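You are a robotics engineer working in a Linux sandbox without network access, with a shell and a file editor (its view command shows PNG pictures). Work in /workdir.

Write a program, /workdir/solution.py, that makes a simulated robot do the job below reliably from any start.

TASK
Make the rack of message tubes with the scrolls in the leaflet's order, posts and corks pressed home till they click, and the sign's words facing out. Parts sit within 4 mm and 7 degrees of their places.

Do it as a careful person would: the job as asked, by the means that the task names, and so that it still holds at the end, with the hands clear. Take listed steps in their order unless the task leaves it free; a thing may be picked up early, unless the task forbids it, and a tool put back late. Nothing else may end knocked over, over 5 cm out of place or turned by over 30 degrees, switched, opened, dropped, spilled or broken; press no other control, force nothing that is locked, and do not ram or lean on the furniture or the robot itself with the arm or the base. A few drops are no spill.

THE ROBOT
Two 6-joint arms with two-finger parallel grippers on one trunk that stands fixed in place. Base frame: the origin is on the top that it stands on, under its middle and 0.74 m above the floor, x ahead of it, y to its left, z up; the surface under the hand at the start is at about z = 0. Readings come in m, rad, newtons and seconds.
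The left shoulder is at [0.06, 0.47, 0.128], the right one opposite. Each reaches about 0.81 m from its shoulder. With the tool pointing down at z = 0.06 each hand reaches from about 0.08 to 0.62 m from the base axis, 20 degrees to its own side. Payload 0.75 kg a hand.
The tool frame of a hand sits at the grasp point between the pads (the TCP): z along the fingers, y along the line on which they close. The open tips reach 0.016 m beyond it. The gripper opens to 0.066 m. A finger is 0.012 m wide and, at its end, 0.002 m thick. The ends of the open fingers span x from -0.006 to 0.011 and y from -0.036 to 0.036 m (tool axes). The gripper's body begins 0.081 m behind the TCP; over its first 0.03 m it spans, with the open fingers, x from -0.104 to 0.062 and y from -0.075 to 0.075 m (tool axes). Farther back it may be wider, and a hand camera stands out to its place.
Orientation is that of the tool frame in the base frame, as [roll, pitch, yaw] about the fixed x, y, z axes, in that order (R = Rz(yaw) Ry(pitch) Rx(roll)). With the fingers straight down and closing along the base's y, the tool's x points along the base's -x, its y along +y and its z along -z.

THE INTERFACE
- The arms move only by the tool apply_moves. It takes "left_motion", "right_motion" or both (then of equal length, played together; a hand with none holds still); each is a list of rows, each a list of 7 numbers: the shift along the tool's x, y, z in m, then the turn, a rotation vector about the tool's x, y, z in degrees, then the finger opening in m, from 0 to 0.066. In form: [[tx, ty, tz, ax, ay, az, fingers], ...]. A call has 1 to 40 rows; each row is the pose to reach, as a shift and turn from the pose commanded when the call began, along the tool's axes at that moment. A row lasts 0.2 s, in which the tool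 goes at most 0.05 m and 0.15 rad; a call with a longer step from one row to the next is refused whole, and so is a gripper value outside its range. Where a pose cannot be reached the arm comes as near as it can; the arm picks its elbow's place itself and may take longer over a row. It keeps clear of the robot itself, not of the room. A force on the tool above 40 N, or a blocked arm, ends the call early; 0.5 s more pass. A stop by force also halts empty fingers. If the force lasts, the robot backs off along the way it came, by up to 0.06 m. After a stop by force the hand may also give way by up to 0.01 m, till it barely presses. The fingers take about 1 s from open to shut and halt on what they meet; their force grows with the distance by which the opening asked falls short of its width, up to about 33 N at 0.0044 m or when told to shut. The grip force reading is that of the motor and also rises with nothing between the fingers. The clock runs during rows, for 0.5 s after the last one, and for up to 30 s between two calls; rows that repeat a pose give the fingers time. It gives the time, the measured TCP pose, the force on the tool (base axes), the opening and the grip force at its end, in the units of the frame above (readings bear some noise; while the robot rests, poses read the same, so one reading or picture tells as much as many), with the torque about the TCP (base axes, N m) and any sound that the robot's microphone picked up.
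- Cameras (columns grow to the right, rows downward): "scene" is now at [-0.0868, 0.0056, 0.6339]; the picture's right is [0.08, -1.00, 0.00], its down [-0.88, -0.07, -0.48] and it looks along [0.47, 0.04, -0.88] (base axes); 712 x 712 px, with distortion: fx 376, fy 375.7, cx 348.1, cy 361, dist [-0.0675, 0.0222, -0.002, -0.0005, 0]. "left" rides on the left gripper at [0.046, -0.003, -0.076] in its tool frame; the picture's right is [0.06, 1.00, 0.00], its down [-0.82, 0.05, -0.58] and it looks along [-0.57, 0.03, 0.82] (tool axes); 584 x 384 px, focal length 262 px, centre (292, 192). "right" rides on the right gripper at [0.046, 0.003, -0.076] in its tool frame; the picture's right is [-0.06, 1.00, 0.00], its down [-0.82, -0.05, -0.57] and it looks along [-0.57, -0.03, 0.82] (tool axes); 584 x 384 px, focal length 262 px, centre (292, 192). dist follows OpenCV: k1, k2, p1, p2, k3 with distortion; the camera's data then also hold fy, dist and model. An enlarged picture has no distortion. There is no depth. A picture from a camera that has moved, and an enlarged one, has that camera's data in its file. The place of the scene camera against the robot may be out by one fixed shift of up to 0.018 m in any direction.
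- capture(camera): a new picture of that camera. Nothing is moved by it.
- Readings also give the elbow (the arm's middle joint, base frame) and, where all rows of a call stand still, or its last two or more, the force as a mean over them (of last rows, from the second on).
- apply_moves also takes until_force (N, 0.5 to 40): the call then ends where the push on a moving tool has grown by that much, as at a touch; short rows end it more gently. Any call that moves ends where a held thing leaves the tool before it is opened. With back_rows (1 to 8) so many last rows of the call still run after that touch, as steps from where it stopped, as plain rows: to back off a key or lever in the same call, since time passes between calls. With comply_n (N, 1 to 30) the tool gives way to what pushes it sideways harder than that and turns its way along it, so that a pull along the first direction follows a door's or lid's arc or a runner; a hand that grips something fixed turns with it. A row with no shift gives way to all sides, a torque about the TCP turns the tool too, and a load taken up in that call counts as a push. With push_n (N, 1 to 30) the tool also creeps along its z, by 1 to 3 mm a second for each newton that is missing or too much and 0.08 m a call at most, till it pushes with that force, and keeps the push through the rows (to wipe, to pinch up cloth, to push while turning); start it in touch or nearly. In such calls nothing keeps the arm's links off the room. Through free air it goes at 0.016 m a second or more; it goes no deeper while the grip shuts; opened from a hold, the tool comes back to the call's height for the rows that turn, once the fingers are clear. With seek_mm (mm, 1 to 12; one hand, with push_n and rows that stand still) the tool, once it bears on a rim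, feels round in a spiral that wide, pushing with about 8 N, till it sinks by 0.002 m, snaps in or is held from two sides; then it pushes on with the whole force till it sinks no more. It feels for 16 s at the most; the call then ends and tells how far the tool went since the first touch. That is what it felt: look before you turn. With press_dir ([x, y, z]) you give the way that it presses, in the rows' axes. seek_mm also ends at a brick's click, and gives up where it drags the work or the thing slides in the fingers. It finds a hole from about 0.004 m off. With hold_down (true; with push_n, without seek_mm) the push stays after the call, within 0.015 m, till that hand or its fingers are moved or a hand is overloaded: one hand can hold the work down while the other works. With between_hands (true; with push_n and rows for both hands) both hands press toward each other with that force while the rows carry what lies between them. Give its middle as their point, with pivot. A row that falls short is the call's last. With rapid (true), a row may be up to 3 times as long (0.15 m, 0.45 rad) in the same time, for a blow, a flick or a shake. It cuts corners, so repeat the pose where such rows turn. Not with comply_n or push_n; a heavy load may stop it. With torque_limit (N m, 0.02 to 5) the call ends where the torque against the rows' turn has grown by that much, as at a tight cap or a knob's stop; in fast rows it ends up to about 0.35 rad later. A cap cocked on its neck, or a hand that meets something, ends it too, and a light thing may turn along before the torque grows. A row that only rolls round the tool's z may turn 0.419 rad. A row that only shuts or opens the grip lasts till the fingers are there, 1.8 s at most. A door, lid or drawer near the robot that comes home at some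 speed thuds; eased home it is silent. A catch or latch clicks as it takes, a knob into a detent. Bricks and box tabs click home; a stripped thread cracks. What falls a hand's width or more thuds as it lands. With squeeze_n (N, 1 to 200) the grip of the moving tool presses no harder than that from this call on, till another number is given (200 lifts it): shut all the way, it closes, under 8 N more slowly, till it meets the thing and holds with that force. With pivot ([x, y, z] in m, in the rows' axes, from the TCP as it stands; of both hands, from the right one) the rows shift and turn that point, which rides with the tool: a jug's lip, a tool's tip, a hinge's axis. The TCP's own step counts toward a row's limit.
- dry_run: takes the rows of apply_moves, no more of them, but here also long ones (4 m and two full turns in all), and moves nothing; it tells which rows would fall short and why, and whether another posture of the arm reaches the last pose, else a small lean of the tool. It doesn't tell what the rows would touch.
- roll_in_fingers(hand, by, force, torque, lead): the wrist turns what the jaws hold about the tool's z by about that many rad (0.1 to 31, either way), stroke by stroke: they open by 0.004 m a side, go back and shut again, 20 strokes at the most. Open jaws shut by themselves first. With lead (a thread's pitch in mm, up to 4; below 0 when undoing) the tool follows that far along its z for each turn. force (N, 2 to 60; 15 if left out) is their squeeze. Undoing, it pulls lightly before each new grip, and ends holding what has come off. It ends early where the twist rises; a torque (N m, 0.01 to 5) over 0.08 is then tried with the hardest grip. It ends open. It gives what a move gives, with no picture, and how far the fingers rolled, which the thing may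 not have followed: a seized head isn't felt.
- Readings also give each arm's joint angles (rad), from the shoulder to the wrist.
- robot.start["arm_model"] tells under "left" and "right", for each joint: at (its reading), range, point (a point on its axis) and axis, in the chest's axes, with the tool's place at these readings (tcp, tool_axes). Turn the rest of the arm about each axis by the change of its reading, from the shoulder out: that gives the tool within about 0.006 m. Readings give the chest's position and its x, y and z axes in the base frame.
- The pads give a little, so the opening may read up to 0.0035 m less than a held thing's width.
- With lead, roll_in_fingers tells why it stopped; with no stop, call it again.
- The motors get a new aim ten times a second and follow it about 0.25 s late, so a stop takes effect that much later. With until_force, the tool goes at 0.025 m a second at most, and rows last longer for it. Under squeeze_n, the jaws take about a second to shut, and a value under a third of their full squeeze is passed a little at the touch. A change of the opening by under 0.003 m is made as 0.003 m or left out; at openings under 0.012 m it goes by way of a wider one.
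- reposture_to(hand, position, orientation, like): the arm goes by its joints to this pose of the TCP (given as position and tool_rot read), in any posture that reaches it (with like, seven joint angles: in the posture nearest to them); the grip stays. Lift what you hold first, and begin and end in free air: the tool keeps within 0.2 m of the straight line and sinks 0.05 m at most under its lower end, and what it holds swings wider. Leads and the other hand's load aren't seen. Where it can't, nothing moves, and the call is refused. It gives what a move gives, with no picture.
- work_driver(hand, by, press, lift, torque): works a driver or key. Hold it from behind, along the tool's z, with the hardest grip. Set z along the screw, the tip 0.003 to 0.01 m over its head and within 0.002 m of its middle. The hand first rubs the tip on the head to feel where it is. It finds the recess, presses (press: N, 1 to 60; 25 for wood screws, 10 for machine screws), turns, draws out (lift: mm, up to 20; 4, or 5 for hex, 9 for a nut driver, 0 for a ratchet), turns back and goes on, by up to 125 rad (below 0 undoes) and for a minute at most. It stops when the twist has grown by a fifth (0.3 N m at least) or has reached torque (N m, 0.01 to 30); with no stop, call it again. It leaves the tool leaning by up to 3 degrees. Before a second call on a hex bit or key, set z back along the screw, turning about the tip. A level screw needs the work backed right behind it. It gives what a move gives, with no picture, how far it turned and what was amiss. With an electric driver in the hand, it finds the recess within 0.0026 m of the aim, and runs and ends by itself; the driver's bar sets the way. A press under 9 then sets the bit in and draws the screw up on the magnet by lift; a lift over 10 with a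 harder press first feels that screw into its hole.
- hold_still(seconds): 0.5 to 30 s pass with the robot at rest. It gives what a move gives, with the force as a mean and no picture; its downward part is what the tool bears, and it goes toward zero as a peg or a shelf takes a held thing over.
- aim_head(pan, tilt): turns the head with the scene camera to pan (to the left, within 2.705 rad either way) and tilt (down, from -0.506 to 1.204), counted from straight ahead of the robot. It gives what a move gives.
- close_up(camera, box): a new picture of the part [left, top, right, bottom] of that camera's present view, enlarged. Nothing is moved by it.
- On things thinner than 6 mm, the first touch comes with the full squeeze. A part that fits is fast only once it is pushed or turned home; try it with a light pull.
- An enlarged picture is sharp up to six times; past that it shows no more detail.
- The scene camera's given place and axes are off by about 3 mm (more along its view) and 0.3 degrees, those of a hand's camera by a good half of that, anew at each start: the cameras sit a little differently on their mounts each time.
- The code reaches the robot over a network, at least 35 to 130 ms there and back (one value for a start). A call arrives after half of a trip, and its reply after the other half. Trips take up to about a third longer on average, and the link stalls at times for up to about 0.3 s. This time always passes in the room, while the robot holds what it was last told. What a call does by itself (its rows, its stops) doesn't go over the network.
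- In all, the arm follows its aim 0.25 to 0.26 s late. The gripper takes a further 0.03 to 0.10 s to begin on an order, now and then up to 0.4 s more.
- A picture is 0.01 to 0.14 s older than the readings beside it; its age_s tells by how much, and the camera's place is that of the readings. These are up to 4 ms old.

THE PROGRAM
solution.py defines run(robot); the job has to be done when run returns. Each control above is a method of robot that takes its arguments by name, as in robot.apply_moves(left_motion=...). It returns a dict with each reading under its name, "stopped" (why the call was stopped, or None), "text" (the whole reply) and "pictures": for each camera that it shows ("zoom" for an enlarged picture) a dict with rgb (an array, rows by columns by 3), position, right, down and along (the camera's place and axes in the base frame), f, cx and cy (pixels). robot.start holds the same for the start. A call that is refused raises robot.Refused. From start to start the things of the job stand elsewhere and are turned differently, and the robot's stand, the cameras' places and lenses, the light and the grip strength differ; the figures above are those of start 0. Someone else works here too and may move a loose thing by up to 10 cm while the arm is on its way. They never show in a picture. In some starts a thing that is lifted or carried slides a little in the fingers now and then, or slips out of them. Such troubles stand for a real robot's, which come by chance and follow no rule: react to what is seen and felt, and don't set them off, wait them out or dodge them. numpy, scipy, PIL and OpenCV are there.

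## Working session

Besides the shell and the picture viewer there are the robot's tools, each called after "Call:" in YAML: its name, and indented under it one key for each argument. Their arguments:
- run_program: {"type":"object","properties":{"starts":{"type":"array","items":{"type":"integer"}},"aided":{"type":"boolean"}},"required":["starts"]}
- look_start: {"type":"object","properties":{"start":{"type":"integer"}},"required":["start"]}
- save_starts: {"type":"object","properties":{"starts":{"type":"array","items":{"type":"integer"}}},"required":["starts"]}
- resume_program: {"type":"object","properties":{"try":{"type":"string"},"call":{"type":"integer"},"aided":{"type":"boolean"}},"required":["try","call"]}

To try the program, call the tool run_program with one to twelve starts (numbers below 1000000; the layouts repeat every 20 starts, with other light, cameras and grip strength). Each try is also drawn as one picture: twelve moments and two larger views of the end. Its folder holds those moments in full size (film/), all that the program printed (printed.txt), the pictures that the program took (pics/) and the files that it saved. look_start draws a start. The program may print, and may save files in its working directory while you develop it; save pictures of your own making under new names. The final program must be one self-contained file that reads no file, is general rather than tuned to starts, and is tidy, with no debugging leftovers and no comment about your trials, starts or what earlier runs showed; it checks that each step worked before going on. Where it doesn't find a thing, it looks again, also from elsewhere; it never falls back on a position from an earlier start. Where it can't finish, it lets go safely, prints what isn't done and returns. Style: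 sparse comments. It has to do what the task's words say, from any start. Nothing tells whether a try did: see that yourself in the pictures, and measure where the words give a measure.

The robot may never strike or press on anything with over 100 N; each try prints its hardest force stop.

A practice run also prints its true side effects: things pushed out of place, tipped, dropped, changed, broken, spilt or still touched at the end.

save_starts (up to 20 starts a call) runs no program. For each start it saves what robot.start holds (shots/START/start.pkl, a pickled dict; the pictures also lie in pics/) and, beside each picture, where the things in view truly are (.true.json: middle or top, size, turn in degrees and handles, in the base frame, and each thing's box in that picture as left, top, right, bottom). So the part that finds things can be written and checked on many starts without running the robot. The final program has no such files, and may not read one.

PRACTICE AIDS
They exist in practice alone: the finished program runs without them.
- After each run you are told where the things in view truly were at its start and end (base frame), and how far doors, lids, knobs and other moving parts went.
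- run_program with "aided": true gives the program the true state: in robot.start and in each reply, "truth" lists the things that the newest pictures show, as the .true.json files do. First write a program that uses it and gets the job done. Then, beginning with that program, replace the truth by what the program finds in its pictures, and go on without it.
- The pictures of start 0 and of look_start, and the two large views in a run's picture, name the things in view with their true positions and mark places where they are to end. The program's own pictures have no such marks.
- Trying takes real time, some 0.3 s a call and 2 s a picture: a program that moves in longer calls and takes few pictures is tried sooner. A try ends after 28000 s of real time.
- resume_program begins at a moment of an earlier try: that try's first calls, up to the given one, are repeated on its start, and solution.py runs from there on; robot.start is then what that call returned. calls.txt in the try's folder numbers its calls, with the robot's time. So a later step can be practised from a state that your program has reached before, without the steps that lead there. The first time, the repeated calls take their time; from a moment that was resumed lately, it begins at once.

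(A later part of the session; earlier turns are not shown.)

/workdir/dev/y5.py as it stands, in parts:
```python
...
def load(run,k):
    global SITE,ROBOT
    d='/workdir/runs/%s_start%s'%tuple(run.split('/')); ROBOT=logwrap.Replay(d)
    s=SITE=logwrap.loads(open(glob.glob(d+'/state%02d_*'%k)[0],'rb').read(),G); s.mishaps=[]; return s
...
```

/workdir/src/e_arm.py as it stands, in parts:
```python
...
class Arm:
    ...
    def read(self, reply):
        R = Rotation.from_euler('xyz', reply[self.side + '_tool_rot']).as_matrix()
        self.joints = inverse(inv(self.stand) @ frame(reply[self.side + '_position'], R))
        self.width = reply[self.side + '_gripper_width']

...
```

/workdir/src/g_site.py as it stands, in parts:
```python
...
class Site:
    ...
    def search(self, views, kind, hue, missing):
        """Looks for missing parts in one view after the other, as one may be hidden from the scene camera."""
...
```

```bash
cd /workdir && cat src/f_plan.py; grep -n -E "STEP 17" -A130 runs/057_start133/notes.txt | grep -v -E "fit (cork|tube|post|plate|sign|scroll|base).* r(5|4|20) "
```

```text
# ---------------------------------------------------------------- planning

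# The height on a thing that is gripped, and the tool's z at which that point lies.
GRIP_POINT = {'post': (0.029, 0.008), 'tube': (0.074, 0.007), 'cork': (0.0165, 0.0125), 'scroll': (0.059, 0.009),
              'plate': (0.003, 0.0125), 'sign': (0.026, 0.013)}
# The height that is gripped where the fingers come from the thing's foot.
FOOT_GRIP = {'post': 0.020, 'tube': 0.011, 'cork': 0.012, 'scroll': 0.020}
# The tool's z at which the axis lies where the fingers come from the side.
SIDE_GRIP = {'post': 0.0118, 'tube': 0.008, 'cork': 0.012, 'scroll': 0.0127}
OPENING = {'post': 0.028, 'tube': 0.035, 'cork': 0.035, 'scroll': 0.024, 'plate': 0.056, 'sign': 0.0125}
PAD_X = 0.003
PITCHES = np.array([-180, -150, -135, -120, -90, -55, -45, -35, -25, -12, 0, 12, 22, 32, 42, 52, 60, 90, 120, 135, 150]) * DEG
TRANSFER_COST = 2.5
# With the elbow straighter than this, the joints' friction reads as a force that may stop the arm.
STRETCHED = 0.8
# By how much the middle of a route may go up, and in toward the shoulder.
DETOURS = ((0, 0), (0.02, 0), (0.04, 0.03), (0.06, 0.07), (0.08, 0.12), (0.10, 0.2), (0.02, -0.04), (0.05, -0.08))


def holds_for(kind):
    """Poses of a thing in the tool frame; at pitch 0 the fingers point at its top."""
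    height, depth = GRIP_POINT[kind]
    if kind in ROUND:
        grips = [(FOOT_GRIP[kind] if abs(p) > 2 else height, SIDE_GRIP[kind] if abs(p) > 0.5 else depth, turn(1, np.pi + p))
                 for p in PITCHES]
    else:
        grips = [(height, depth, turn(1, np.pi + p) @ turn(2, s * np.pi / 2)) for p in PITCHES[7:14] for s in (1, -1)]
    return np.array([frame([PAD_X, 0, z], R) @ frame([0, 0, -h]) for h, z, R in grips])


def pokes_for(kind):
    """Poses of a thing in the tool frame that have the lowest corner of the shut fingers on its top."""
    turns = holds_for(kind)[:, :3, :3]
    turns = turns[turns[:, 2, 2] < -0.8]
    tips = lattice([PAD_X], [0], [FINGER_TIP]) - np.outer(np.sign(turns[:, 0, 2].round(3)), [0.005, 0, 0])
    return frame(tips, turns) @ frame([0, 0, -SOLIDS[kind][-1][2]])


def spins(kind, pose):
    """The poses that look the same as this one."""
    if kind not in ROUND:
        return pose @ frame(R=turn(2, np.array([0, np.pi] if kind == 'plate' else [0])))
    if abs(pose[2, 2]) > 0.9:
        return pose @ frame(R=turn(2, np.arange(36) * 10 * DEG))
    level = unit(np.cross(UP, pose[:3, 2]))
    flat = frame(pose[:3, 3], np.c_[np.cross(level, pose[:3, 2]), level, pose[:3, 2]])
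    return flat @ frame(R=turn(2, np.add.outer([0, 180], [0, -12, 12, -25, 25]).ravel() * DEG))


def end_on(holds):
    """The cost of holds in which the hand's camera looks along the thing, and so can't tell where its foot is."""
    return 4 * np.exp(-(norm(np.cross(holds[:, :3, 2], [-0.48, 0, 0.88]), axis=1) / 0.3) ** 2)


class Space:
    """What the grippers must keep off, the tool poses that have failed, and the height that clears the parts."""

    def __init__(self, things, fixed, mishaps):
        self.mishaps = mishaps
        self.footprints = fixed + [row for t in things for row in t.footprints()]
        self.clear = 0.022 + max([0.06] + [row[-1] for t in things if t.kind != 'leaflet' for row in t.footprints()])

    def hover(self, tools, low=1.0):
        """Raises the tool poses till the fingers and the lowest point of their load clear the parts."""
        return lifted(tools, np.maximum(self.clear - np.minimum(low, tools[..., 2, 3] - 0.018), 0.02))

    def rate(self, arms, thing, pose, holds, care=1.0):
        """For each arm and hold, the cost of coming straight down to the thing at that pose, and the best tool pose."""
        tools = spins(thing.kind, pose) @ inv(holds)[:, None]
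        hovers = self.hover(tools, lowest(thing, pose))
        cost = []
        for arm in arms:
            q, above = arm.joints_for(tools), arm.joints_for(hovers)
            ok = arm.reaches(q) & arm.reaches(above) & (abs(q - above).max(-1) < 1.2) & (tools[..., 2, 2] < -0.45)
            strain = 0.6 * q[..., 3] ** 2 + 0.04 * q[..., 5] ** 2 + np.exp((STRETCHED - above[..., 2]) / 0.1)
            turning = 0.04 * ((tools - arm.pose)[..., :3, :3] ** 2).sum((-1, -2))
            cost.append(np.where(ok, strain + turning + 2 * care * (1 + tools[..., 2, 2]), np.inf))
        cost = np.array(cost) + sum(2 * np.exp(-(((tools - T) * [2.5, 2.5, 4, 18]) ** 2).sum((-1, -2))) for T in self.mishaps)
        ok = np.isfinite(cost).any(0)
        if ok.any():
            points, margin = gripper_points(OPENING[thing.kind])
            P = carry(tools[ok], points)
            room = (distances(self.footprints, P) - margin).min(1)
            ground = (distances([(0, 0, 0, *MAT_HALF, 0, MAT_TOP), (0, 0, 0, 9, 9, 0, 0)], P) - margin).min(1)
            cost[:, ok] += np.exp(np.minimum(1.2 - room / 0.003 + 2 * (room < 0.001), 9)) + np.exp(np.minimum(-ground / 0.001, 9))
            cost[:, ok] += np.where((room > -0.002) & (ground > -0.0015), 0, np.inf)
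        return cost.min(-1), tools[np.arange(len(holds)), cost.argmin(-1)]

    def spots(self, count):
        """Free places well apart, in the scene camera's sight."""
        xy = lattice(np.arange(-0.22, 0.03, 0.01), np.arange(-0.37, 0.375, 0.01))
        low, high = (distances(self.footprints, np.c_[xy, np.full(len(xy), z)]) for z in (0.0, 0.05))
        worth = np.minimum(low, 0.05) + np.minimum(high, 0.06) - 0.03 * abs(xy[:, 1]) - 0.02 * (floor_at(xy) == 0)
        free = (low > 0.024) & (abs((abs(xy) - MAT_HALF).max(1)) > 0.028)
        found = []
        while free.any() and len(found) < count:
            i = np.argmax(np.where(free, worth, -1))
            found.append((np.r_[xy[i], floor_at(xy[i])], min(low[i], abs((abs(xy[i]) - MAT_HALF).max()))))
            free &= norm(xy - xy[i], axis=1) > 0.075
        return found

    def resting_poses(self, thing, upright):
        """Poses in which the thing may be put down for a while: on its foot, or else in the other ways."""
        spots = self.spots(12)
        if upright:
            return [frame(p) for p, _ in spots] if thing.kind != 'scroll' else []
        roomy = [p for p, room in spots if room > thing.length / 2 + 0.012][:4]
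        lying = [frame(p + thing.radius * UP, turn(2, a * DEG) @ turn(1, np.pi / 2)) @ frame([0, 0, -thing.length / 2])
                 for p in roomy for a in range(0, 360, 60)]
        if thing.kind == 'cork':
            return [frame(p + thing.length * UP, turn(0, np.pi)) for p in roomy] + lying
        return lying

    def route(self, arm, goal):
        """Joint vias from the arm's aim to the goal that keep the gripper and its load off the things."""
        points, margin = gripper_points(max(arm.opening, 0.03))
        if arm.held:
            load = carry(arm.held.seat, arm.held.corners())
            points, margin = np.vstack([points, load]), np.r_[margin, np.zeros(len(load))]
        best = None
        for up, inward in DETOURS:
            between = np.linspace(arm.aim, goal, 5)[1:-1]
            T = arm.tool(between)
            vias = arm.joints_for(frame(up * UP + inward * unit((arm.shoulder - T[:, :3, 3]) * [1, 1, 0])) @ T)
            vias = [between[1]] if not up else list(vias[arm.reaches(vias) & (abs(vias - between).max(1) < 1.2)])
            path = np.vstack([np.linspace(a, b, 8) for a, b in zip([arm.aim] + vias, vias + [goal])])[2:-2]
            drooping = np.array([q - lead(q, ways) for q, ways in zip(path, np.sign(np.gradient(path, axis=0)))])
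            room = (distances(self.footprints, carry(arm.tool(drooping), points)) - margin).min()
            room -= 0.01 * (~arm.unhindered(path)).sum()
            if best is None or room > best[0] + 0.002:
                best = room, vias + [goal]
            if room > 0.012:
                break
        return best[1]


def plan(site, things, goal, care=1.0, regrip=False):
    """The first move on the cheapest way of one of the things to the goal, or with no goal onto its foot at a free spot.

    Gives the cost, the thing, the arm, the hold and the pose to take it to.
    """
    first, arms = things[0], site.arms
    holds = holds_for(first.kind)
    # On its stand, the plate leaves room for a deeper grip.
    if first.kind == 'plate' and lowest(first) > MAT_TOP + 0.006:
        holds = lifted(holds, -0.0035)
    if first.bearer in arms:
        holds = np.vstack([holds, first.seat[None]])
        picks = np.full((1, len(arms), len(holds)), np.inf)
        picks[0, arms.index(first.bearer), -1] = 0
    else:
        picks = np.array([site.space(t).rate(arms, t, t.pose, holds)[0] for t in things])
    space = site.space(*things[:len(things) == 1])
    later = site.space(first.bearer in arms and first, ahead=True)
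    ends = [goal] if goal is not None else later.resting_poses(first, True)
    poses, costs = [], []
    for stage in range(3 if first.kind in ROUND and np.isfinite(picks).any() else 1):
        more = ends if stage == 0 else later.resting_poses(first, stage == 1)
        poses += more
        costs += [space.rate(arms, first, pose, holds, care if stage == 0 else 1.0)[0] for pose in more]
        table = np.array(costs).reshape(-1, len(arms), len(holds))
        if goal is not None and first.kind in ROUND:
            table[0] += end_on(holds)
            table[0, :, -1] += 20 * regrip
        to_go = np.where(np.arange(len(poses)) < len(ends), 0, np.inf)
        for _ in range(4):
            onward = table + to_go[:, None, None]
            via = TRANSFER_COST + (table + onward.min(0, initial=np.inf)).min((1, 2))
            to_go = np.minimum(to_go, via)
        total = picks + onward.min(0, initial=np.inf)
        if total.min() < picks.min() + (stage + 1) * (TRANSFER_COST + 1.5 * stage):
            break
    if not np.isfinite(total).any():
        return np.inf, None, None, None, None
    t, a, h = np.unravel_index(total.argmin(), total.shape)
    return total.min(), things[t], arms[a], holds[h], poses[onward[:, a, h].argmin()]


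459:[481] STEP 17 cork 0
460-[481] PLAN cork cost 0.909 right from [ 146.5 -339.5   20.4] up 1.0 pitch 12 goal cpu 0.4
461-[486]   fit cork r7 [ 0.2 -0.4  0.7  0.1 -0.8  0. ] 0.846 
462-[486]   fit cork r7 [4.8 1.4 0.2 0.1 0.2 0. ] 0.3 
463-[486] ENDS cork up 1.0 0.477 0.646 
464-[489]   sink 1 [-0.8  0.1 -2.1 -2.6  0.8  1.4] push -0.8 snap
465-[490]   grip 0 23.8
467-[495]   fit cork r12 [ 0.1  0.3 -0.3 25.3 -9.8  0. ] 0.557 
468-[495]   fit cork r12 [ -0.8  -2.1   2.1 107.7 -39.5  -0.1] 0.659 
469-[495]   fit cork r12 [ 0.   0.1  0.2 13.7 -5.2 -0.1] 0.656 
470-[495]   fit cork r12 [ -0.9  -2.9   6.9 -83.6  30.1  -0.2] 0.372 
471-[495] ENDS cork up 0.9 0.646 0.384 
474-[495] ENTER cork right tilt 12
475-[496]   peck [-15.2 -24.7 -10.2   5.6  -4.   -0.2] push 18.8
476-[497]   peck [-28.  -40.4 -27.7  -8.8   3.8  -8.4] push 32.5
477-[498]   peck [-32.1 -47.3 -18.    1.8  -2.5  -3.8] push 20.4
478-[498]   sink 0 [-14.5 -20.8 -15.    1.8  -2.5  -0.4] push 20.4 
479-[498] ENTERED 1
480-[499]    bear 4 [-12.5 -18.4 -23.3   9.6 -11.6  -8.6] F [0.6, 0.3, 15.3] 
481-[500]    bear 7 [-12.2 -18.8 -23.8  10.5 -14.3 -12.4] F [3.7, 5.0, 21.9] 
482-[501] LETGO cork [-15.1 -21.7 -16.7]
483-[503]   grip 35 34.7
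485-[506]   fit cork r8 [  1.    0.   -4.3 -21.7  37.1   0. ] 0.537 
486-[506] INSPECT cork 1 -4.25
487-[509]   fit cork r7 [-0.   0.8  0.  -9.9 -9.2  0.6] 0.315 
488-[509] SETBACK the cork is not where it was
489-[509] RECOVER
496-[547] SURVEY c[113 395  20]:1.37 c[ -14 -168   20]:1.32
498-[549]   fit cork r8 [ -0.1   0.1  -2.9 -11.4   3.7   0. ] 0.328 
499-[549] INSPECT cork 0 -2.91
500-[549] RECOVER
502-[554]   fit cork r8 [ -0.1   0.1  -2.7 -12.3   2.3   0. ] 0.358 
503-[554] INSPECT cork 0 -2.68
504-[554] SETBACK the cork has left its place
505-[554] RECOVER
514-[582] ENDS cork up 0.0 0 0.0946 
517-[582] ENDS cork up 1.0 0.1 0.172 
520-[582] ENDS cork up 1.0 0.1 0.189 
521-[582] SURVEY c[114 395  20]:1.37 c[ -14 -168   20]:1.32 c[-57 -21  20]:0.81
522-[582] PLAN cork cost 1.58 right from [ -14.1 -167.8   20. ] up 1.0 pitch 12 goal cpu 0.3
523-[586]   fit cork r7 [-0.3 -0.8  0.8  0.4 -0.2  0. ] 0.816 
524-[586]   fit cork r7 [ 3.9  1.3  0.1 -0.4  0.1 -0. ] 0.279 
525-[586] ENDS cork up 1.0 0.632 0.638 
526-[589]   sink 1 [-0.1  0.3  0.4  1.8 -2.6  0.1] push 0.9 
527-[590]   grip 0 24
529-[595]   fit cork r12 [ 0.   0.1 -0.1 10.   0.4 -0.1] 0.617 
530-[595]   fit cork r12 [ 0.   0.1 -0.1 10.   0.4 -0.1] 0.617 
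531-[595]   fit cork r12 [   0.3    0.3    5.8 -146.9   -1.9    0.8] 0.344 
532-[595] ENDS cork up 1.0 0.638 0.374 
535-[595] ENTER cork right tilt 12
536-[596]   peck [-0.2 -0.3  1.   3.8  0.7  1. ] push 1.3
537-[597]   peck [ 0.6 -1.  -1.   1.8 -0.1  2.3] push 1.3
538-[598]   peck [ 1.1 -0.3  0.5  5.9 -0.2  1.8] push 1.0
539-[599]   sink 1 [ 0.8 -0.4 -0.5 -0.   3.  -0.9] push 1.5 
540-[599] ENTERED 1
541-[600]    bear 4 [ 1.4 -0.5 -8.5 -5.3 -0.7  1. ] F [2.8, 1.2, 8.1] 
542-[601]    bear 7 [ 2.  -0.9 -8.8 -7.5 -3.6 -0.7] F [10.1, 11.6, 17.3] 
543-[602] LETGO cork [ 1.2  0.3 -0.9]
544-[604]   grip 35 34.8
546-[607]   fit cork r8 [  0.2   0.5   1.5 -20.4 -34.7   0. ] 0.735 
547-[607] INSPECT cork 1 1.51
548-[610]   fit cork r7 [ 0.3 -0.1  0.  37.8 23.5  0.8] 0.637 
549-[611]   grip 1 0
550-[612]   peck [ 1.5 -0.3  0.7 -4.2 -1.8  5. ] push -2.4
551-[614]   sink 2 [2.2 0.5 9.4 4.  1.9 1.8] push 4.1 
552-[615]    bear 8 [ 1.3 -1.8 -0.4 -8.4 -8.5  0. ] F [-3.7, -4.8, 8.2] 
553-[616]    bear 13 [  1.4  -2.7  -0.5 -14.3  -9.3   1.9] F [-1.4, -2.8, 14.6] 
554-[617]    bear 16 [  0.9  -3.4  -1.8 -17.4  -8.3   0.1] F [0.4, 0.3, 19.1] snap
555-[620]   grip 35 35
556-[620] STEP 18 cork -0.04
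557-[620] PLAN cork cost 3.57 left from [113.6 394.6  20.3] up 1.0 pitch 12 (array([-130.,    0.,   10.]), 1) cpu 1.3
558-[625]   fit cork r7 [-0.8 -0.1  0.4  0.3 -0.6 -0. ] 0.947 
559-[625]   fit cork r7 [ 3.3  1.   0.2 -0.4  0.2 -0. ] 0.295 
560-[625] ENDS cork up 1.0 0.531 0.753 
561-[628]   sink 1 [ 0.3  0.4 -0.2  4.4  2.   0.4] push -0.2 snap
562-[629]   grip 0 24
564-[634]   fit cork r12 [-0.1  0.1  0.2 71.7 55.6  0.1] 0.651 
565-[634]   fit cork r12 [-0.1  0.1  0.2 71.7 55.6  0.1] 0.651 
566-[634]   fit cork r12 [  2.3  -3.    1.4 -71.3 -55.9  -0.1] 0.286 
567-[634] ENDS cork up 1.0 0.753 0.464 
568-[637]   sink 2 [ 0.3 -0.9  5.2  1.2 -2.1  0.9] push 4.4 snap
569-[637] LETGO cork [0.  0.  1.2]
570-[639]   grip 35 35
571-[640] PLAN cork cost 0.845 right from [-129.7   -0.9   20.2] up 1.0 pitch 12 goal cpu 0.2
572-[645]   fit cork r7 [ 0.2 -0.8  0.7  0.5 -0.7  0. ] 0.867 
573-[645]   fit cork r7 [3.3 2.7 0.1 0.  0.4 0. ] 0.26 
574-[645] ENDS cork up 1.0 0.464 0.707 
575-[648]   sink 1 [ 0.1 -1.4  0.1 -1.3 -0.9  0.8] push 1.6 snap
576-[649]   grip 0 23.8
578-[654]   fit cork r12 [  0.5   0.5  -0.7  37.5 -30.3  -0.3] 0.602 
579-[654]   fit cork r12 [  0.5   0.5  -0.7  37.5 -30.3  -0.3] 0.602 
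580-[654]   fit cork r12 [  2.2   2.    2.5 114.3 -96.2  -0.8] 0.302 
581-[654] ENDS cork up 1.0 0.707 0.4 
584-[654] ENTER cork right tilt 12
585-[655]   peck [ 0.9 -1.1 -0.5 -2.9 -2.5 -6.5] push 0.1
586-[656]   peck [ 1.2 -2.4  0.   2.3  0.1 -6.7] push -1.1
587-[657]   peck [ 1.5 -1.5  0.1  3.  -0.6 -5.8] push 1.4
588-[658]   sink 1 [ 0.4 -0.7 -1.7 -2.9  4.7 -0.5] push 0.7 
589-[658] ENTERED 1
```

```bash
cd /workdir && cat dev/st.py dev/pics.py | head -60; python3 - <<'E'
import pickle,numpy as np
np.set_printoptions(precision=3,suppress=True,linewidth=200)
L=pickle.load(open('runs/057_start133/log.pkl','rb'))
for i in range(488,504):
    n,a,r=L[i]
    print(i,n,{k:(v if k not in('left_motion','right_motion') else len(v)) for k,v in a.items()},r.get('stopped'),np.array(r.get('right_position',[])),np.array(r.get('right_joint angles',[])),r.get('right_ft_force'),r.get('right_elbow'),r.get('right_gripper_width'))
E
ls runs/057_start133 | grep -E "^o0(49|50)"
```

```text
import sys,re
run,a,b=sys.argv[1],int(sys.argv[2]),int(sys.argv[3]); skip=sys.argv[4] if len(sys.argv)>4 else 'XXX'
for l in open('/workdir/runs/%s_start%s/notes.txt'%tuple(run.split('/'))):
    m=re.match(r'\[(\d+)\]',l)
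    if m and a<=int(m.group(1))<=b and not re.search(skip,l): print(re.sub(r' +',' ',l.rstrip())[:150].replace('[ ','['))
import cv2,sys,glob
sys.path.insert(0,'/workdir/dev'); import logwrap
ims=[]
for a in sys.argv[1:]:
    d,ns=a.split(':'); d=glob.glob('/workdir/runs/%s_start%s'%tuple(d.split('/')))[0]; fs=sorted(glob.glob(d+'/o*.jpg'))
    for n in ns.split(','):
        f=fs[int(n)] if n[0]=='-' else d+'/o%04d%s.jpg'%(int(n.rstrip('s')),'s'*n.endswith('s'))
        im=cv2.imread(f)[:,:,::-1]
        if im.shape[:2]==(384,584): im=im[:,100:484]
        if im.shape[1]<800: im=cv2.resize(im,(400,400),interpolation=cv2.INTER_AREA)
        ims.append(im)
logwrap.show(ims,min(4,len(ims)) if ims[0].shape[1]<800 else 1)
488 apply_moves {'right_motion': 3} None [ 0.51  -0.372  0.044] [ 0.223  0.33   0.     1.787 -0.031  0.766  0.113] [2.5, 0.5, 8.1] [0.2101, -0.436, 0.393] 0.035
489 apply_moves {'right_motion': 1} None [ 0.51  -0.372  0.04 ] [ 0.223  0.337  0.     1.789 -0.031  0.763  0.113] [-4.2, 0.0, 3.3] [0.212, -0.4361, 0.3908] 0.035
490 apply_moves {'right_motion': 1, 'squeeze_n': 200} None [ 0.51  -0.372  0.04 ] [ 0.223  0.337  0.     1.789 -0.031  0.761  0.113] [2.6, 0.5, 6.4] [0.212, -0.4361, 0.3908] 0.0238
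491 apply_moves {'right_motion': 12} None [ 0.51  -0.371  0.165] [ 0.227  0.194  0.     1.552 -0.028  1.15   0.11 ] [1.3, 0.0, -8.6] [0.173, -0.444, 0.4111] 0.0238
492 apply_moves {'right_motion': 12} None [ 0.386 -0.032  0.178] [ 0.915  0.494  0.     1.054  0.045  1.333 -0.253] [-8.3, -11.6, -3.7] [0.1791, -0.3159, 0.364] 0.0238
493 apply_moves {'right_motion': 3} None [ 0.385 -0.029  0.158] [ 0.92   0.517  0.     1.079  0.047  1.307 -0.255] [2.1, 2.5, 7.9] [0.1811, -0.311, 0.3591] 0.0238
494 capture {'camera': 'right'} None [] [] None None None
495 close_up {'camera': 'scene', 'box': [300, 299, 423, 422]} None [] [] None None None
496 apply_moves {'right_motion': 13} None [ 0.372 -0.045  0.118] [ 0.97   1.044  0.     0.244 -0.101  2.108 -0.236] [-3.2, -4.1, 3.0] [0.223, -0.2311, 0.2269] 0.0238
497 apply_moves {'right_motion': 9} None [ 0.37  -0.043  0.101] [ 0.976  1.019  0.     0.36  -0.096  2.037 -0.216] [12.7, 20.8, 6.7] [0.2211, -0.2331, 0.2349] 0.0238
498 apply_moves {'right_motion': 9} None [ 0.373 -0.041  0.104] [ 0.974  1.056  0.     0.271 -0.099  2.072 -0.229] [-6.9, -11.1, 1.1] [0.223, -0.2299, 0.2239] 0.0238
499 apply_moves {'right_motion': 2} None [ 0.375 -0.039  0.102] [ 0.974  1.066  0.     0.257 -0.099  2.065 -0.22 ] [0.6, 0.3, 15.3] [0.2241, -0.229, 0.221] 0.0238
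500 apply_moves {'right_motion': 1} None [ 0.375 -0.039  0.101] [ 0.974  1.044  0.     0.304 -0.101  2.039 -0.215] [3.7, 5.0, 21.9] [0.2231, -0.2311, 0.2272] 0.0238
501 apply_moves {'right_motion': 3} None [ 0.372 -0.042  0.101] [ 0.976  1.014  0.     0.363 -0.101  2.023 -0.223] [15.4, 22.1, 4.9] [0.221, -0.233, 0.2359] 0.0238
502 apply_moves {'right_motion': 1} None [ 0.372 -0.043  0.101] [ 0.976  1.     0.     0.393 -0.105  2.007 -0.22 ] [-7.6, -11.8, -2.9] [0.22, -0.2341, 0.2401] 0.0238
503 apply_moves {'right_motion': 1} None [ 0.372 -0.042  0.103] [ 0.976  1.     0.     0.386 -0.103  2.011 -0.216] [14.3, 21.1, 11.3] [0.2191, -0.234, 0.2399] 0.0347
o0495.jpg
o0495s.jpg
o0506.jpg
o0506s.jpg
o0509.jpg
```

```bash
cd /workdir && cat src/e_arm.py
```

```text
# ---------------------------------------------------------------- the arms

UPPER_ARM, FOREARM, HAND, CRANK = 0.30594, 0.300, 0.1998, 0.1974
JOINT_LOW = np.array([-2.9, -1.7, 0.55, -1.35, 0.25, -2.9])
JOINT_HIGH = np.array([2.9, 1.15, 2.95, 1.35, 2.1, 2.9])
JOINT_STIFFNESS = np.array([43, 265, 227, 10, 37, 10.4])
# By how much a joint trails its aim: from friction, and for each metre of the hand's lever.
JOINT_FRICTION = np.array([3.7, 9.5, 6.1, 2.5, 4.9, 5.6]) * 1e-3
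JOINT_SAG = np.array([0, 47, 22, 140, 48, 0]) * 1e-3
SHOULDER = np.eye(6)[1]
RUN_UP = np.array([8, 0, 0, 12, 0, 12]) * 1e-3
FINGER_TIP, WIDE_OPEN = 0.016, 0.066
# Points on the fingers' rail, the camera, the hand's overhang and the wrist.
GRIPPER_BODY = [
    np.vstack([lattice(np.linspace(-1, 1, 5) * (0.035 - 0.2 * abs(y)), [y], [-0.078, -0.105])
               for y in np.linspace(-0.075, 0.075, 11)]),
    lattice([0.030, 0.046, 0.062], [-0.015, 0, 0.015], [-0.078, -0.100]),
    np.vstack([lattice(np.linspace(-0.104, -0.032, 5), [-0.024, 0, 0.024], [-0.088]),
               lattice([-0.115, -0.032], [-0.024, 0, 0.024], [-0.110, -0.135])]),
    lattice([-0.04, 0, 0.04], [-0.04, 0, 0.04], [-0.105, -0.14, -0.18, -0.22])]
# Spread of the errors in the joint readings, the shoulder's place, and the camera's place and turn.
CALIBRATION_PRIOR = weights([0.015] * 3, [0.05] * 3, [0.008] * 3, [0.002] * 3, [0.005] * 3)
VIEW_NOISE = inv(weights([0.0002] * 3, [0.0007] * 3))


def forward(q):
    waist = turn(2, q[..., 0])
    R = waist @ turn(1, q[..., 1] + q[..., 2])
    wrist = (waist @ turn(1, q[..., 1] + CRANK))[..., 2] * UPPER_ARM + R[..., 2] * FOREARM
    R = R @ turn(2, q[..., 3]) @ turn(1, q[..., 4]) @ turn(2, q[..., 5])
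    return frame(wrist + R[..., 2] * HAND, R)


def inverse(T):
    w = T[..., :3, 3] - T[..., :3, 2] * HAND
    waist, out = np.arctan2(w[..., 1], w[..., 0]), norm(w[..., :2], axis=-1)
    bend = np.arccos(np.clip(((w ** 2).sum(-1) - UPPER_ARM ** 2 - FOREARM ** 2) / (2 * UPPER_ARM * FOREARM), -1, 1))
    upper = np.arctan2(out, w[..., 2]) - np.arctan2(FOREARM * np.sin(bend), UPPER_ARM + FOREARM * np.cos(bend))
    R = np.swapaxes(turn(2, waist) @ turn(1, upper + bend), -1, -2) @ T[..., :3, :3]
    return np.stack([waist, upper - CRANK, bend + CRANK, np.arctan2(R[..., 1, 2], R[..., 0, 2]),
                     np.arccos(np.clip(R[..., 2, 2], -1, 1)), np.arctan2(R[..., 2, 1], -R[..., 2, 0])], -1)


def jacobian(q, about):
    return offset(forward(q + np.eye(6) * 1e-5) @ frame(about), forward(q) @ frame(about)).T / 1e-5


def lead(q, ways):
    """How far the aim runs ahead of joints that move the given ways (-1 to 1)."""
    sag = -JOINT_SAG * jacobian(q, [0, 0, -0.12])[2]
    return ways * (JOINT_FRICTION + 0.4 * abs(sag)) - sag


def pointing(azimuth, tilt=0.0, roll=0.0):
    return turn(2, azimuth) @ turn(1, np.pi - tilt) @ turn(2, roll)


def finger_points(opening, side):
    points = []
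    for back in (0, 0.004, 0.009, 0.015, 0.022, 0.030, 0.040, 0.052, 0.066, 0.078):
        k = min(back / 0.066, 1)
        xs = np.linspace(-0.004 - 0.025 * k, 0.010 + 0.018 * k, 3 + int(3 * k))
        points.append(lattice(xs, side * (opening / 2 + np.array([0, 0.002 + 0.024 * k])), [FINGER_TIP - back]))
    return np.vstack(points)


def gripper_points(opening):
    """Points on the gripper's skin, and the room that each should keep."""
    points = np.vstack([finger_points(opening, -1), finger_points(opening, 1), *GRIPPER_BODY])
    return points, np.clip((FINGER_TIP - points[:, 2]) * 0.06, 0, 0.012)


class Link:
    """The robot's controls; keeps what the microphone picks up."""

    def __init__(self, robot):
        self.robot, self.start, self.heard = robot, robot.start, ''

    def __call__(self, control, **arguments):
        try:
            reply = getattr(self.robot, control)(**arguments)
        except self.robot.Refused as why:
            raise Setback(str(why))
        self.heard += str(reply.get('heard') or '')
        return reply

    @property
    def clicked(self):
        return 'snap' in self.heard


class Arm:
    def __init__(self, robot, side):
        self.robot, self.side, self.sign = robot, side, 1 if side == 'left' else -1
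        self.stand = frame([0.06, 0.47 * self.sign, 0.128])
        self.origin = np.eye(4)
        self.errors, self.covariance, self.views = np.zeros(15), inv(CALIBRATION_PRIOR), []
        self.opening, self.held = WIDE_OPEN, None
        self.read(robot.start)
        self.aim = self.joints
        self.mount = inv(self.stand @ forward(self.joints)) @ stated_pose(robot.start['pictures'][side])
        self.rest = inverse(frame([0.19, -0.02 * self.sign, 0.172], pointing(0)))

    def read(self, reply):
        R = Rotation.from_euler('xyz', reply[self.side + '_tool_rot']).as_matrix()
        self.joints = inverse(inv(self.stand) @ frame(reply[self.side + '_position'], R))
        self.width = reply[self.side + '_gripper_width']

    def tool(self, q, errors=None):
        errors = self.errors if errors is None else errors
        return frame(errors[6:9]) @ self.origin @ self.stand @ forward(q + errors[:6])

    def camera(self, q, errors):
        return self.tool(q, errors) @ frame(errors[9:12]) @ self.mount @ frame(R=rot(errors[12:]))

    def joints_for(self, T):
        return inverse(inv(frame(self.errors[6:9]) @ self.origin @ self.stand) @ T) - self.errors[:6]

    @property
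    def pose(self):
        return self.tool(self.joints)

    @property
    def shoulder(self):
        return (self.origin @ self.stand)[:3, 3] + self.errors[6:9]

    @property
    def lost(self):
        """Whether the fingers have shut on nothing where they held a thing."""
        return self.held is not None and self.width < 1.1 * self.held.radius

    @property
    def parked(self):
        return self.aim is self.rest

    def unhindered(self, q):
        """Whether the elbow keeps off the wall at the table's right end, and the forearm off the trunk."""
        trunk = -self.stand[:3, 3] @ turn(2, q[..., 0])
        wrist = UPPER_ARM * np.sin(q[..., 1] + CRANK) + FOREARM * np.sin(q[..., 1] + q[..., 2])
        off_trunk = np.hypot(np.maximum(trunk[..., 0] - wrist, 0), trunk[..., 1]) > 0.10
        return off_trunk & (self.shoulder[1] + 0.3 * np.sin(q[..., 0]) * np.sin(q[..., 1]) > 0.062 - TABLE_END)

    def reaches(self, q):
        return ((q > JOINT_LOW) & (q < JOINT_HIGH)).all(-1) & self.unhindered(q)

    def reset(self):
        """Goes to the resting pose, after which the commanded pose is known."""
        T = self.stand @ forward(self.rest)
        self.read(self.robot('reposture_to', hand=self.side, position=T[:3, 3].tolist(),
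                             orientation=Rotation.from_matrix(T[:3, :3]).as_euler('xyz').tolist()))
        self.aim = self.rest

    def play(self, aims, **options):
        """One row for each set of joints."""
        for first in range(0, len(aims), 40):
            chunk = np.array(aims[first:first + 40])
            steps = offset(inv(forward(self.aim)) @ forward(chunk), np.eye(4))
            rows = np.c_[steps[:, :3], steps[:, 3:] / DEG, np.full(len(chunk), self.opening)]
            reply = self.robot('apply_moves', **{self.side + '_motion': rows.tolist()}, **options)
            self.read(reply)
            stopped = reply['stopped'] or 'out of reach' in reply['text'] and 'the %s arm fell short' % self.side
            self.aim = self.joints if stopped else chunk[-1]
            if stopped:
                raise Setback(stopped)

    def sweep(self, vias, step=0.035):
        """Moves the aim through the sets of joints, in rows no longer than the step."""
        aims, last = [], self.aim
        for q in vias:
            poses = forward(np.linspace(last, q, 9))
            travel = offset(poses[1:], poses[:-1])
            n = 8 * max(norm(travel[:, :3], axis=1).max() / step, norm(travel[:, 3:], axis=1).max() / 0.13)
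            aims += list(np.linspace(last, q, int(n) + 2)[1:])
            last = q
        self.play(aims)

    def follow(self, path, step):
        """Takes the joints along the path, with the aim leading each by its slack."""
        aims, ways = [], np.zeros(6)
        for a, b in zip(path, path[1:]):
            before, ways = ways, np.clip(ways + (b - a) / 0.004, -1, 1)
            aims += [a + lead(a, ways)] * (not aims or bool(abs(ways - before).max() > 0.7)) + [b + lead(b, ways)]
        self.sweep(aims, step)

    def line(self, goal, step=0.012):
        change = offset(goal, self.pose)
        n = int(max(norm(change[:3]) / step, norm(change[3:]) / 0.08)) + 1
        path = self.joints_for(nudged(self.pose, np.outer(np.arange(n + 1) / n, change)))
        if abs(np.diff(path, axis=0)).max() > 0.5:
            raise NoRoom('the %s arm has no straight way there' % self.side)
        self.follow(path, 2 * step)

    def peck(self, goal, run_up=True):
        """Rises and comes down on the goal. Joints stick in small steps, so the idle ones take a run-up."""
        top, half, near, end = self.joints_for(lifted(goal, np.array([0.011, 0.007, 0.0035, 0])))
        start = top - np.sign(end - top + 1e-6 * self.sign) * RUN_UP * run_up
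        up = self.joints_for(lifted(self.pose, max(0.001, goal[2, 3] + 0.010 - self.pose[2, 3])))
        self.follow([self.joints, up, start, half, half, near, end], 0.03)

    def error(self, goal, about):
        return offset(goal @ frame(about), self.pose @ frame(about))

    def motion(self, about):
        """How a point of the tool shifts and turns with each joint."""
        return np.kron(np.eye(2), self.origin[:3, :3]) @ jacobian(self.joints + self.errors[:6], about)

    @property
    def push(self):
        """The downward force that the shoulder has beyond its friction."""
        beyond = (self.aim - self.joints - lead(self.joints, 1))[1]
        return beyond * JOINT_STIFFNESS[1] / norm(forward(self.joints)[:2, 3])

    def sink(self, goal, about, force=4.0):
        """Lowers the tool by the shoulder; gives how far above the goal it was held up."""
        for _ in range(25):
            left = -self.error(goal, about)[2]
            if left < 0.0006 or self.push > force:
                break
            slack = max(0, (self.joints + lead(self.joints, 0.5) - self.aim)[1])
            self.play([self.aim + SHOULDER * (slack - min(0.8 * left + 0.0002, 0.004) / self.motion(about)[2, 1])])
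        return left

    def bear(self, force, about, track):
        """Has a point of the tool push down with that force, on the upright through the track pose."""
        q = self.joints_for(lifted(track, -self.error(track, about)[2]))
        self.sweep([q + lead(q, SHOULDER) - force * self.motion(about)[2] / JOINT_STIFFNESS], 0.008)

    def relax(self, rows=1):
        """Stops pushing."""
        self.sweep([self.joints + lead(self.joints, 0.3 * SHOULDER)] * rows)

    def grip(self, opening, **options):
        self.opening = opening
        self.play([self.aim], **options)

    def forearm(self):
        """Points about the forearm, in the tool frame."""
        back = (turn(2, self.joints[3]) @ turn(1, self.joints[4]) @ turn(2, self.joints[5]))[2]
        return np.vstack([lattice(*[[-0.035, 0.035]] * 3) - HAND * UP - length * back for length in (0, 0.22)])

    def mask(self, view, body=False):
        parts = [finger_points(self.width + 0.002, side) for side in (-1, 1)] + [*GRIPPER_BODY, self.forearm()] * body
        clear = np.ones_like(view.free)
        for points in parts:
            view.blot(clear, carry(self.pose, points))
        view.free = view.free * cv2.erode(clear, np.ones((7, 7)))

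    def look(self, things, wide=False):
        """A picture by the hand's camera; where it shows the mat well, it also refines the calibration."""
        picture = self.robot('capture', camera=self.side)['pictures'][self.side]
        q = self.joints = inverse(inv(self.stand) @ stated_pose(picture) @ inv(self.mount))
        view = View(picture, self.camera(q, self.errors))
        self.mask(view)
        J = np.stack([offset(self.camera(q, self.errors + e * 1e-5), view.pose) for e in np.eye(15)], 1) / 1e-5
        spread = J @ self.covariance @ J.T + 9 * VIEW_NOISE
        if np.trace(spread[3:, 3:]) > 0.012 ** 2:
            view.match_mat(spread, things)
            wide = True
        info = None if wide else view.locate(spread, things)
        if info is None:
            info = view.locate(spread + inv(weights([0.004] * 3, [0.008] * 3)), things, (12, 6, 3))
        view.located = info is not None
        if view.located:
            self.views.append((q, view.pose, np.linalg.cholesky(inv(inv(info + np.eye(6)) + VIEW_NOISE))))
            self.calibrate()
        view.pose = self.camera(q, self.errors)
        return view

    def calibrate(self):
        q, seen, root = (np.array(a) for a in zip(*self.views))

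        def misfit(errors):
            return np.einsum('ni,nij->nj', offset(self.camera(q, errors), seen), root).ravel()

        for scale in (300.0, 20.0, 4.0):
            self.errors, info = solve(misfit, CALIBRATION_PRIOR / scale ** 2, scale, self.errors, 2)
        self.covariance = inv(info * scale ** 2 + CALIBRATION_PRIOR)
```

```bash
cd /workdir && python3 dev/pics.py 057/133:486,495,495s,506,506s,509,595,595s && python3 - <<'E'
import pickle,numpy as np
L=pickle.load(open('runs/057_start133/log.pkl','rb'))
for i in (486,490,491,492,493,494,495,505,506):
    t=L[i][2].get('truth')
    if t: print(i,[(x['centre'],x.get('tilt')) for x in t if 'cork' in x['name']])
E
sed -n 465,474p runs/057_start133/notes.txt
```

```text
486 [([0.479, 0.36, 0.021], 0), ([0.388, 0.045, 0.107], 0)]
494 [([0.479, 0.36, 0.021], 0), ([0.388, 0.045, 0.107], 0)]
495 [([0.479, 0.36, 0.021], 0), ([0.388, 0.045, 0.107], 0)]
505 [([0.479, 0.36, 0.021], 0), ([0.39, 0.041, 0.107], 0)]
506 [([0.479, 0.36, 0.021], 0), ([0.39, 0.041, 0.107], 0)]
[490]   grip 0 23.8
[495]   fit cork r4 [ 0.3 -0.1 -0.3  5.7 -2.2  0. ] 0.529 
[495]   fit cork r12 [ 0.1  0.3 -0.3 25.3 -9.8  0. ] 0.557 
[495]   fit cork r12 [ -0.8  -2.1   2.1 107.7 -39.5  -0.1] 0.659 
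[495]   fit cork r12 [ 0.   0.1  0.2 13.7 -5.2 -0.1] 0.656 
[495]   fit cork r12 [ -0.9  -2.9   6.9 -83.6  30.1  -0.2] 0.372 
[495] ENDS cork up 0.9 0.646 0.384 
[495]   fit base r5 [-0.1  0.1  0.3 -1.3  2.2 -0.3] 0.674 
[495]   fit tube r4 [ 0.6  0.8 -0.3  2.2  1.8 -0. ] 0.547 
[495] ENTER cork right tilt 12
```

View /workdir/v/a.png

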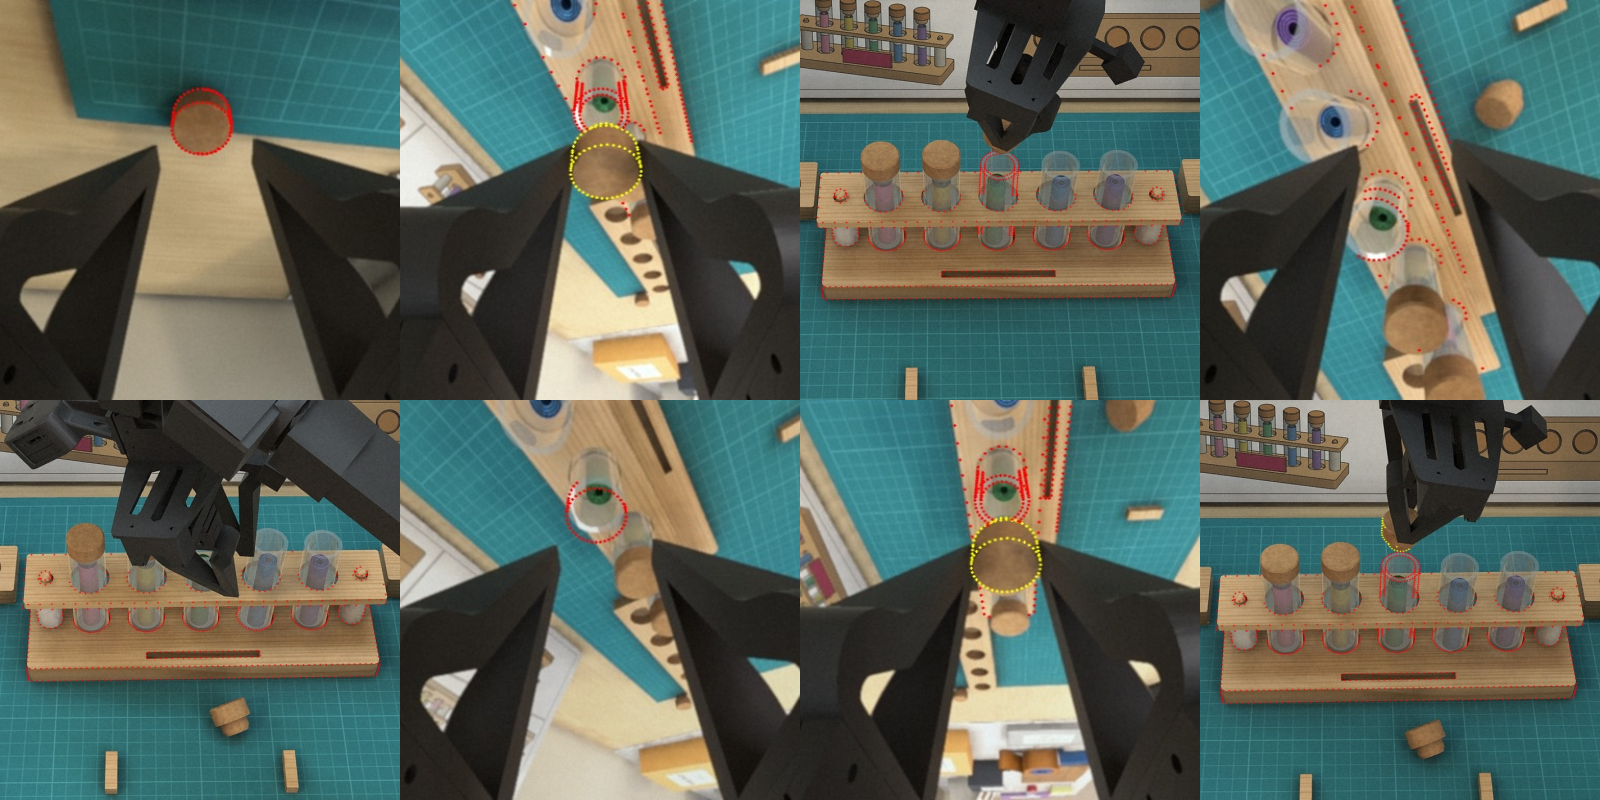

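```bash
cd /workdir && grep -n "def enough" -A4 src/*.py; cat > dev/pitch.py <<'E'
import re,glob,sys
for f in sorted(glob.glob('/workdir/runs/0[3-9]*_start*/notes.txt')):
    if int(f.split('/')[3][:3])<37: continue
    L=open(f).read().split('\n')
    P=[re.match(r'\[(\d+)\]\s+fit (\w+) r(\d+) \[(.*?)\] (\S+)',l) for l in L]
    for i,m in enumerate(P):
        if m and m.group(3)=='4' and P[i+1] and P[i+1].group(3)=='12' and P[i+1].group(1)==m.group(1):
            k=m.group(2); e=0.55*(0.65 if k=='tube' else 1); best=float(m.group(5)); acc=None; sc=[best]
            for j,p in enumerate((0,-.4,.4,-.8,.8)):
                n=P[i+1+j]
                if not n or n.group(3)!='12': break
                s=float(n.group(5)); sc.append(s)
                if s>best+(0.1 if p else 0.06):
                    best=s; o=[float(x) for x in n.group(4).split()]; acc=(p,round(sum(x*x for x in o[3:])**.5),[round(x) for x in o[:3]])
                if best>e: break
            if acc and (acc[0] or acc[1]>150):
                nx=[l for l in L[i:i+40] if re.search('ENTERED|SETBACK|LETGO',l)][:1]
                print(f.split('/')[3],m.group(1),k,sc,acc,nx[0][:60] if nx else '')
E
python3 dev/pitch.py
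```

```text
src/d_find.py:225:def enough(thing, level):
src/d_find.py-226-    return level * (GLASS_SHARE if thing.kind == 'tube' else 1)
src/d_find.py-227-
src/d_find.py-228-
src/d_find.py-229-def refit(thing, views, others, prior, reach):
037_start65 473 cork [0.307, 0.478, 0.661] (-0.4, 115, [0, 0, 7]) [481] ENTERED 0
038_start67 794 sign [0.42, 0.733] (0, 154, [1, 3, -5]) [802] ENTERED 1
057_start133 495 cork [0.529, 0.557, 0.659] (-0.4, 115, [-1, -2, 2]) [498] ENTERED 1
057_start133 813 cork [0.403, 0.327, 0.477, 0.368, 0.607] (-0.8, 111, [0, 2, 3]) [821] ENTERED 1
```

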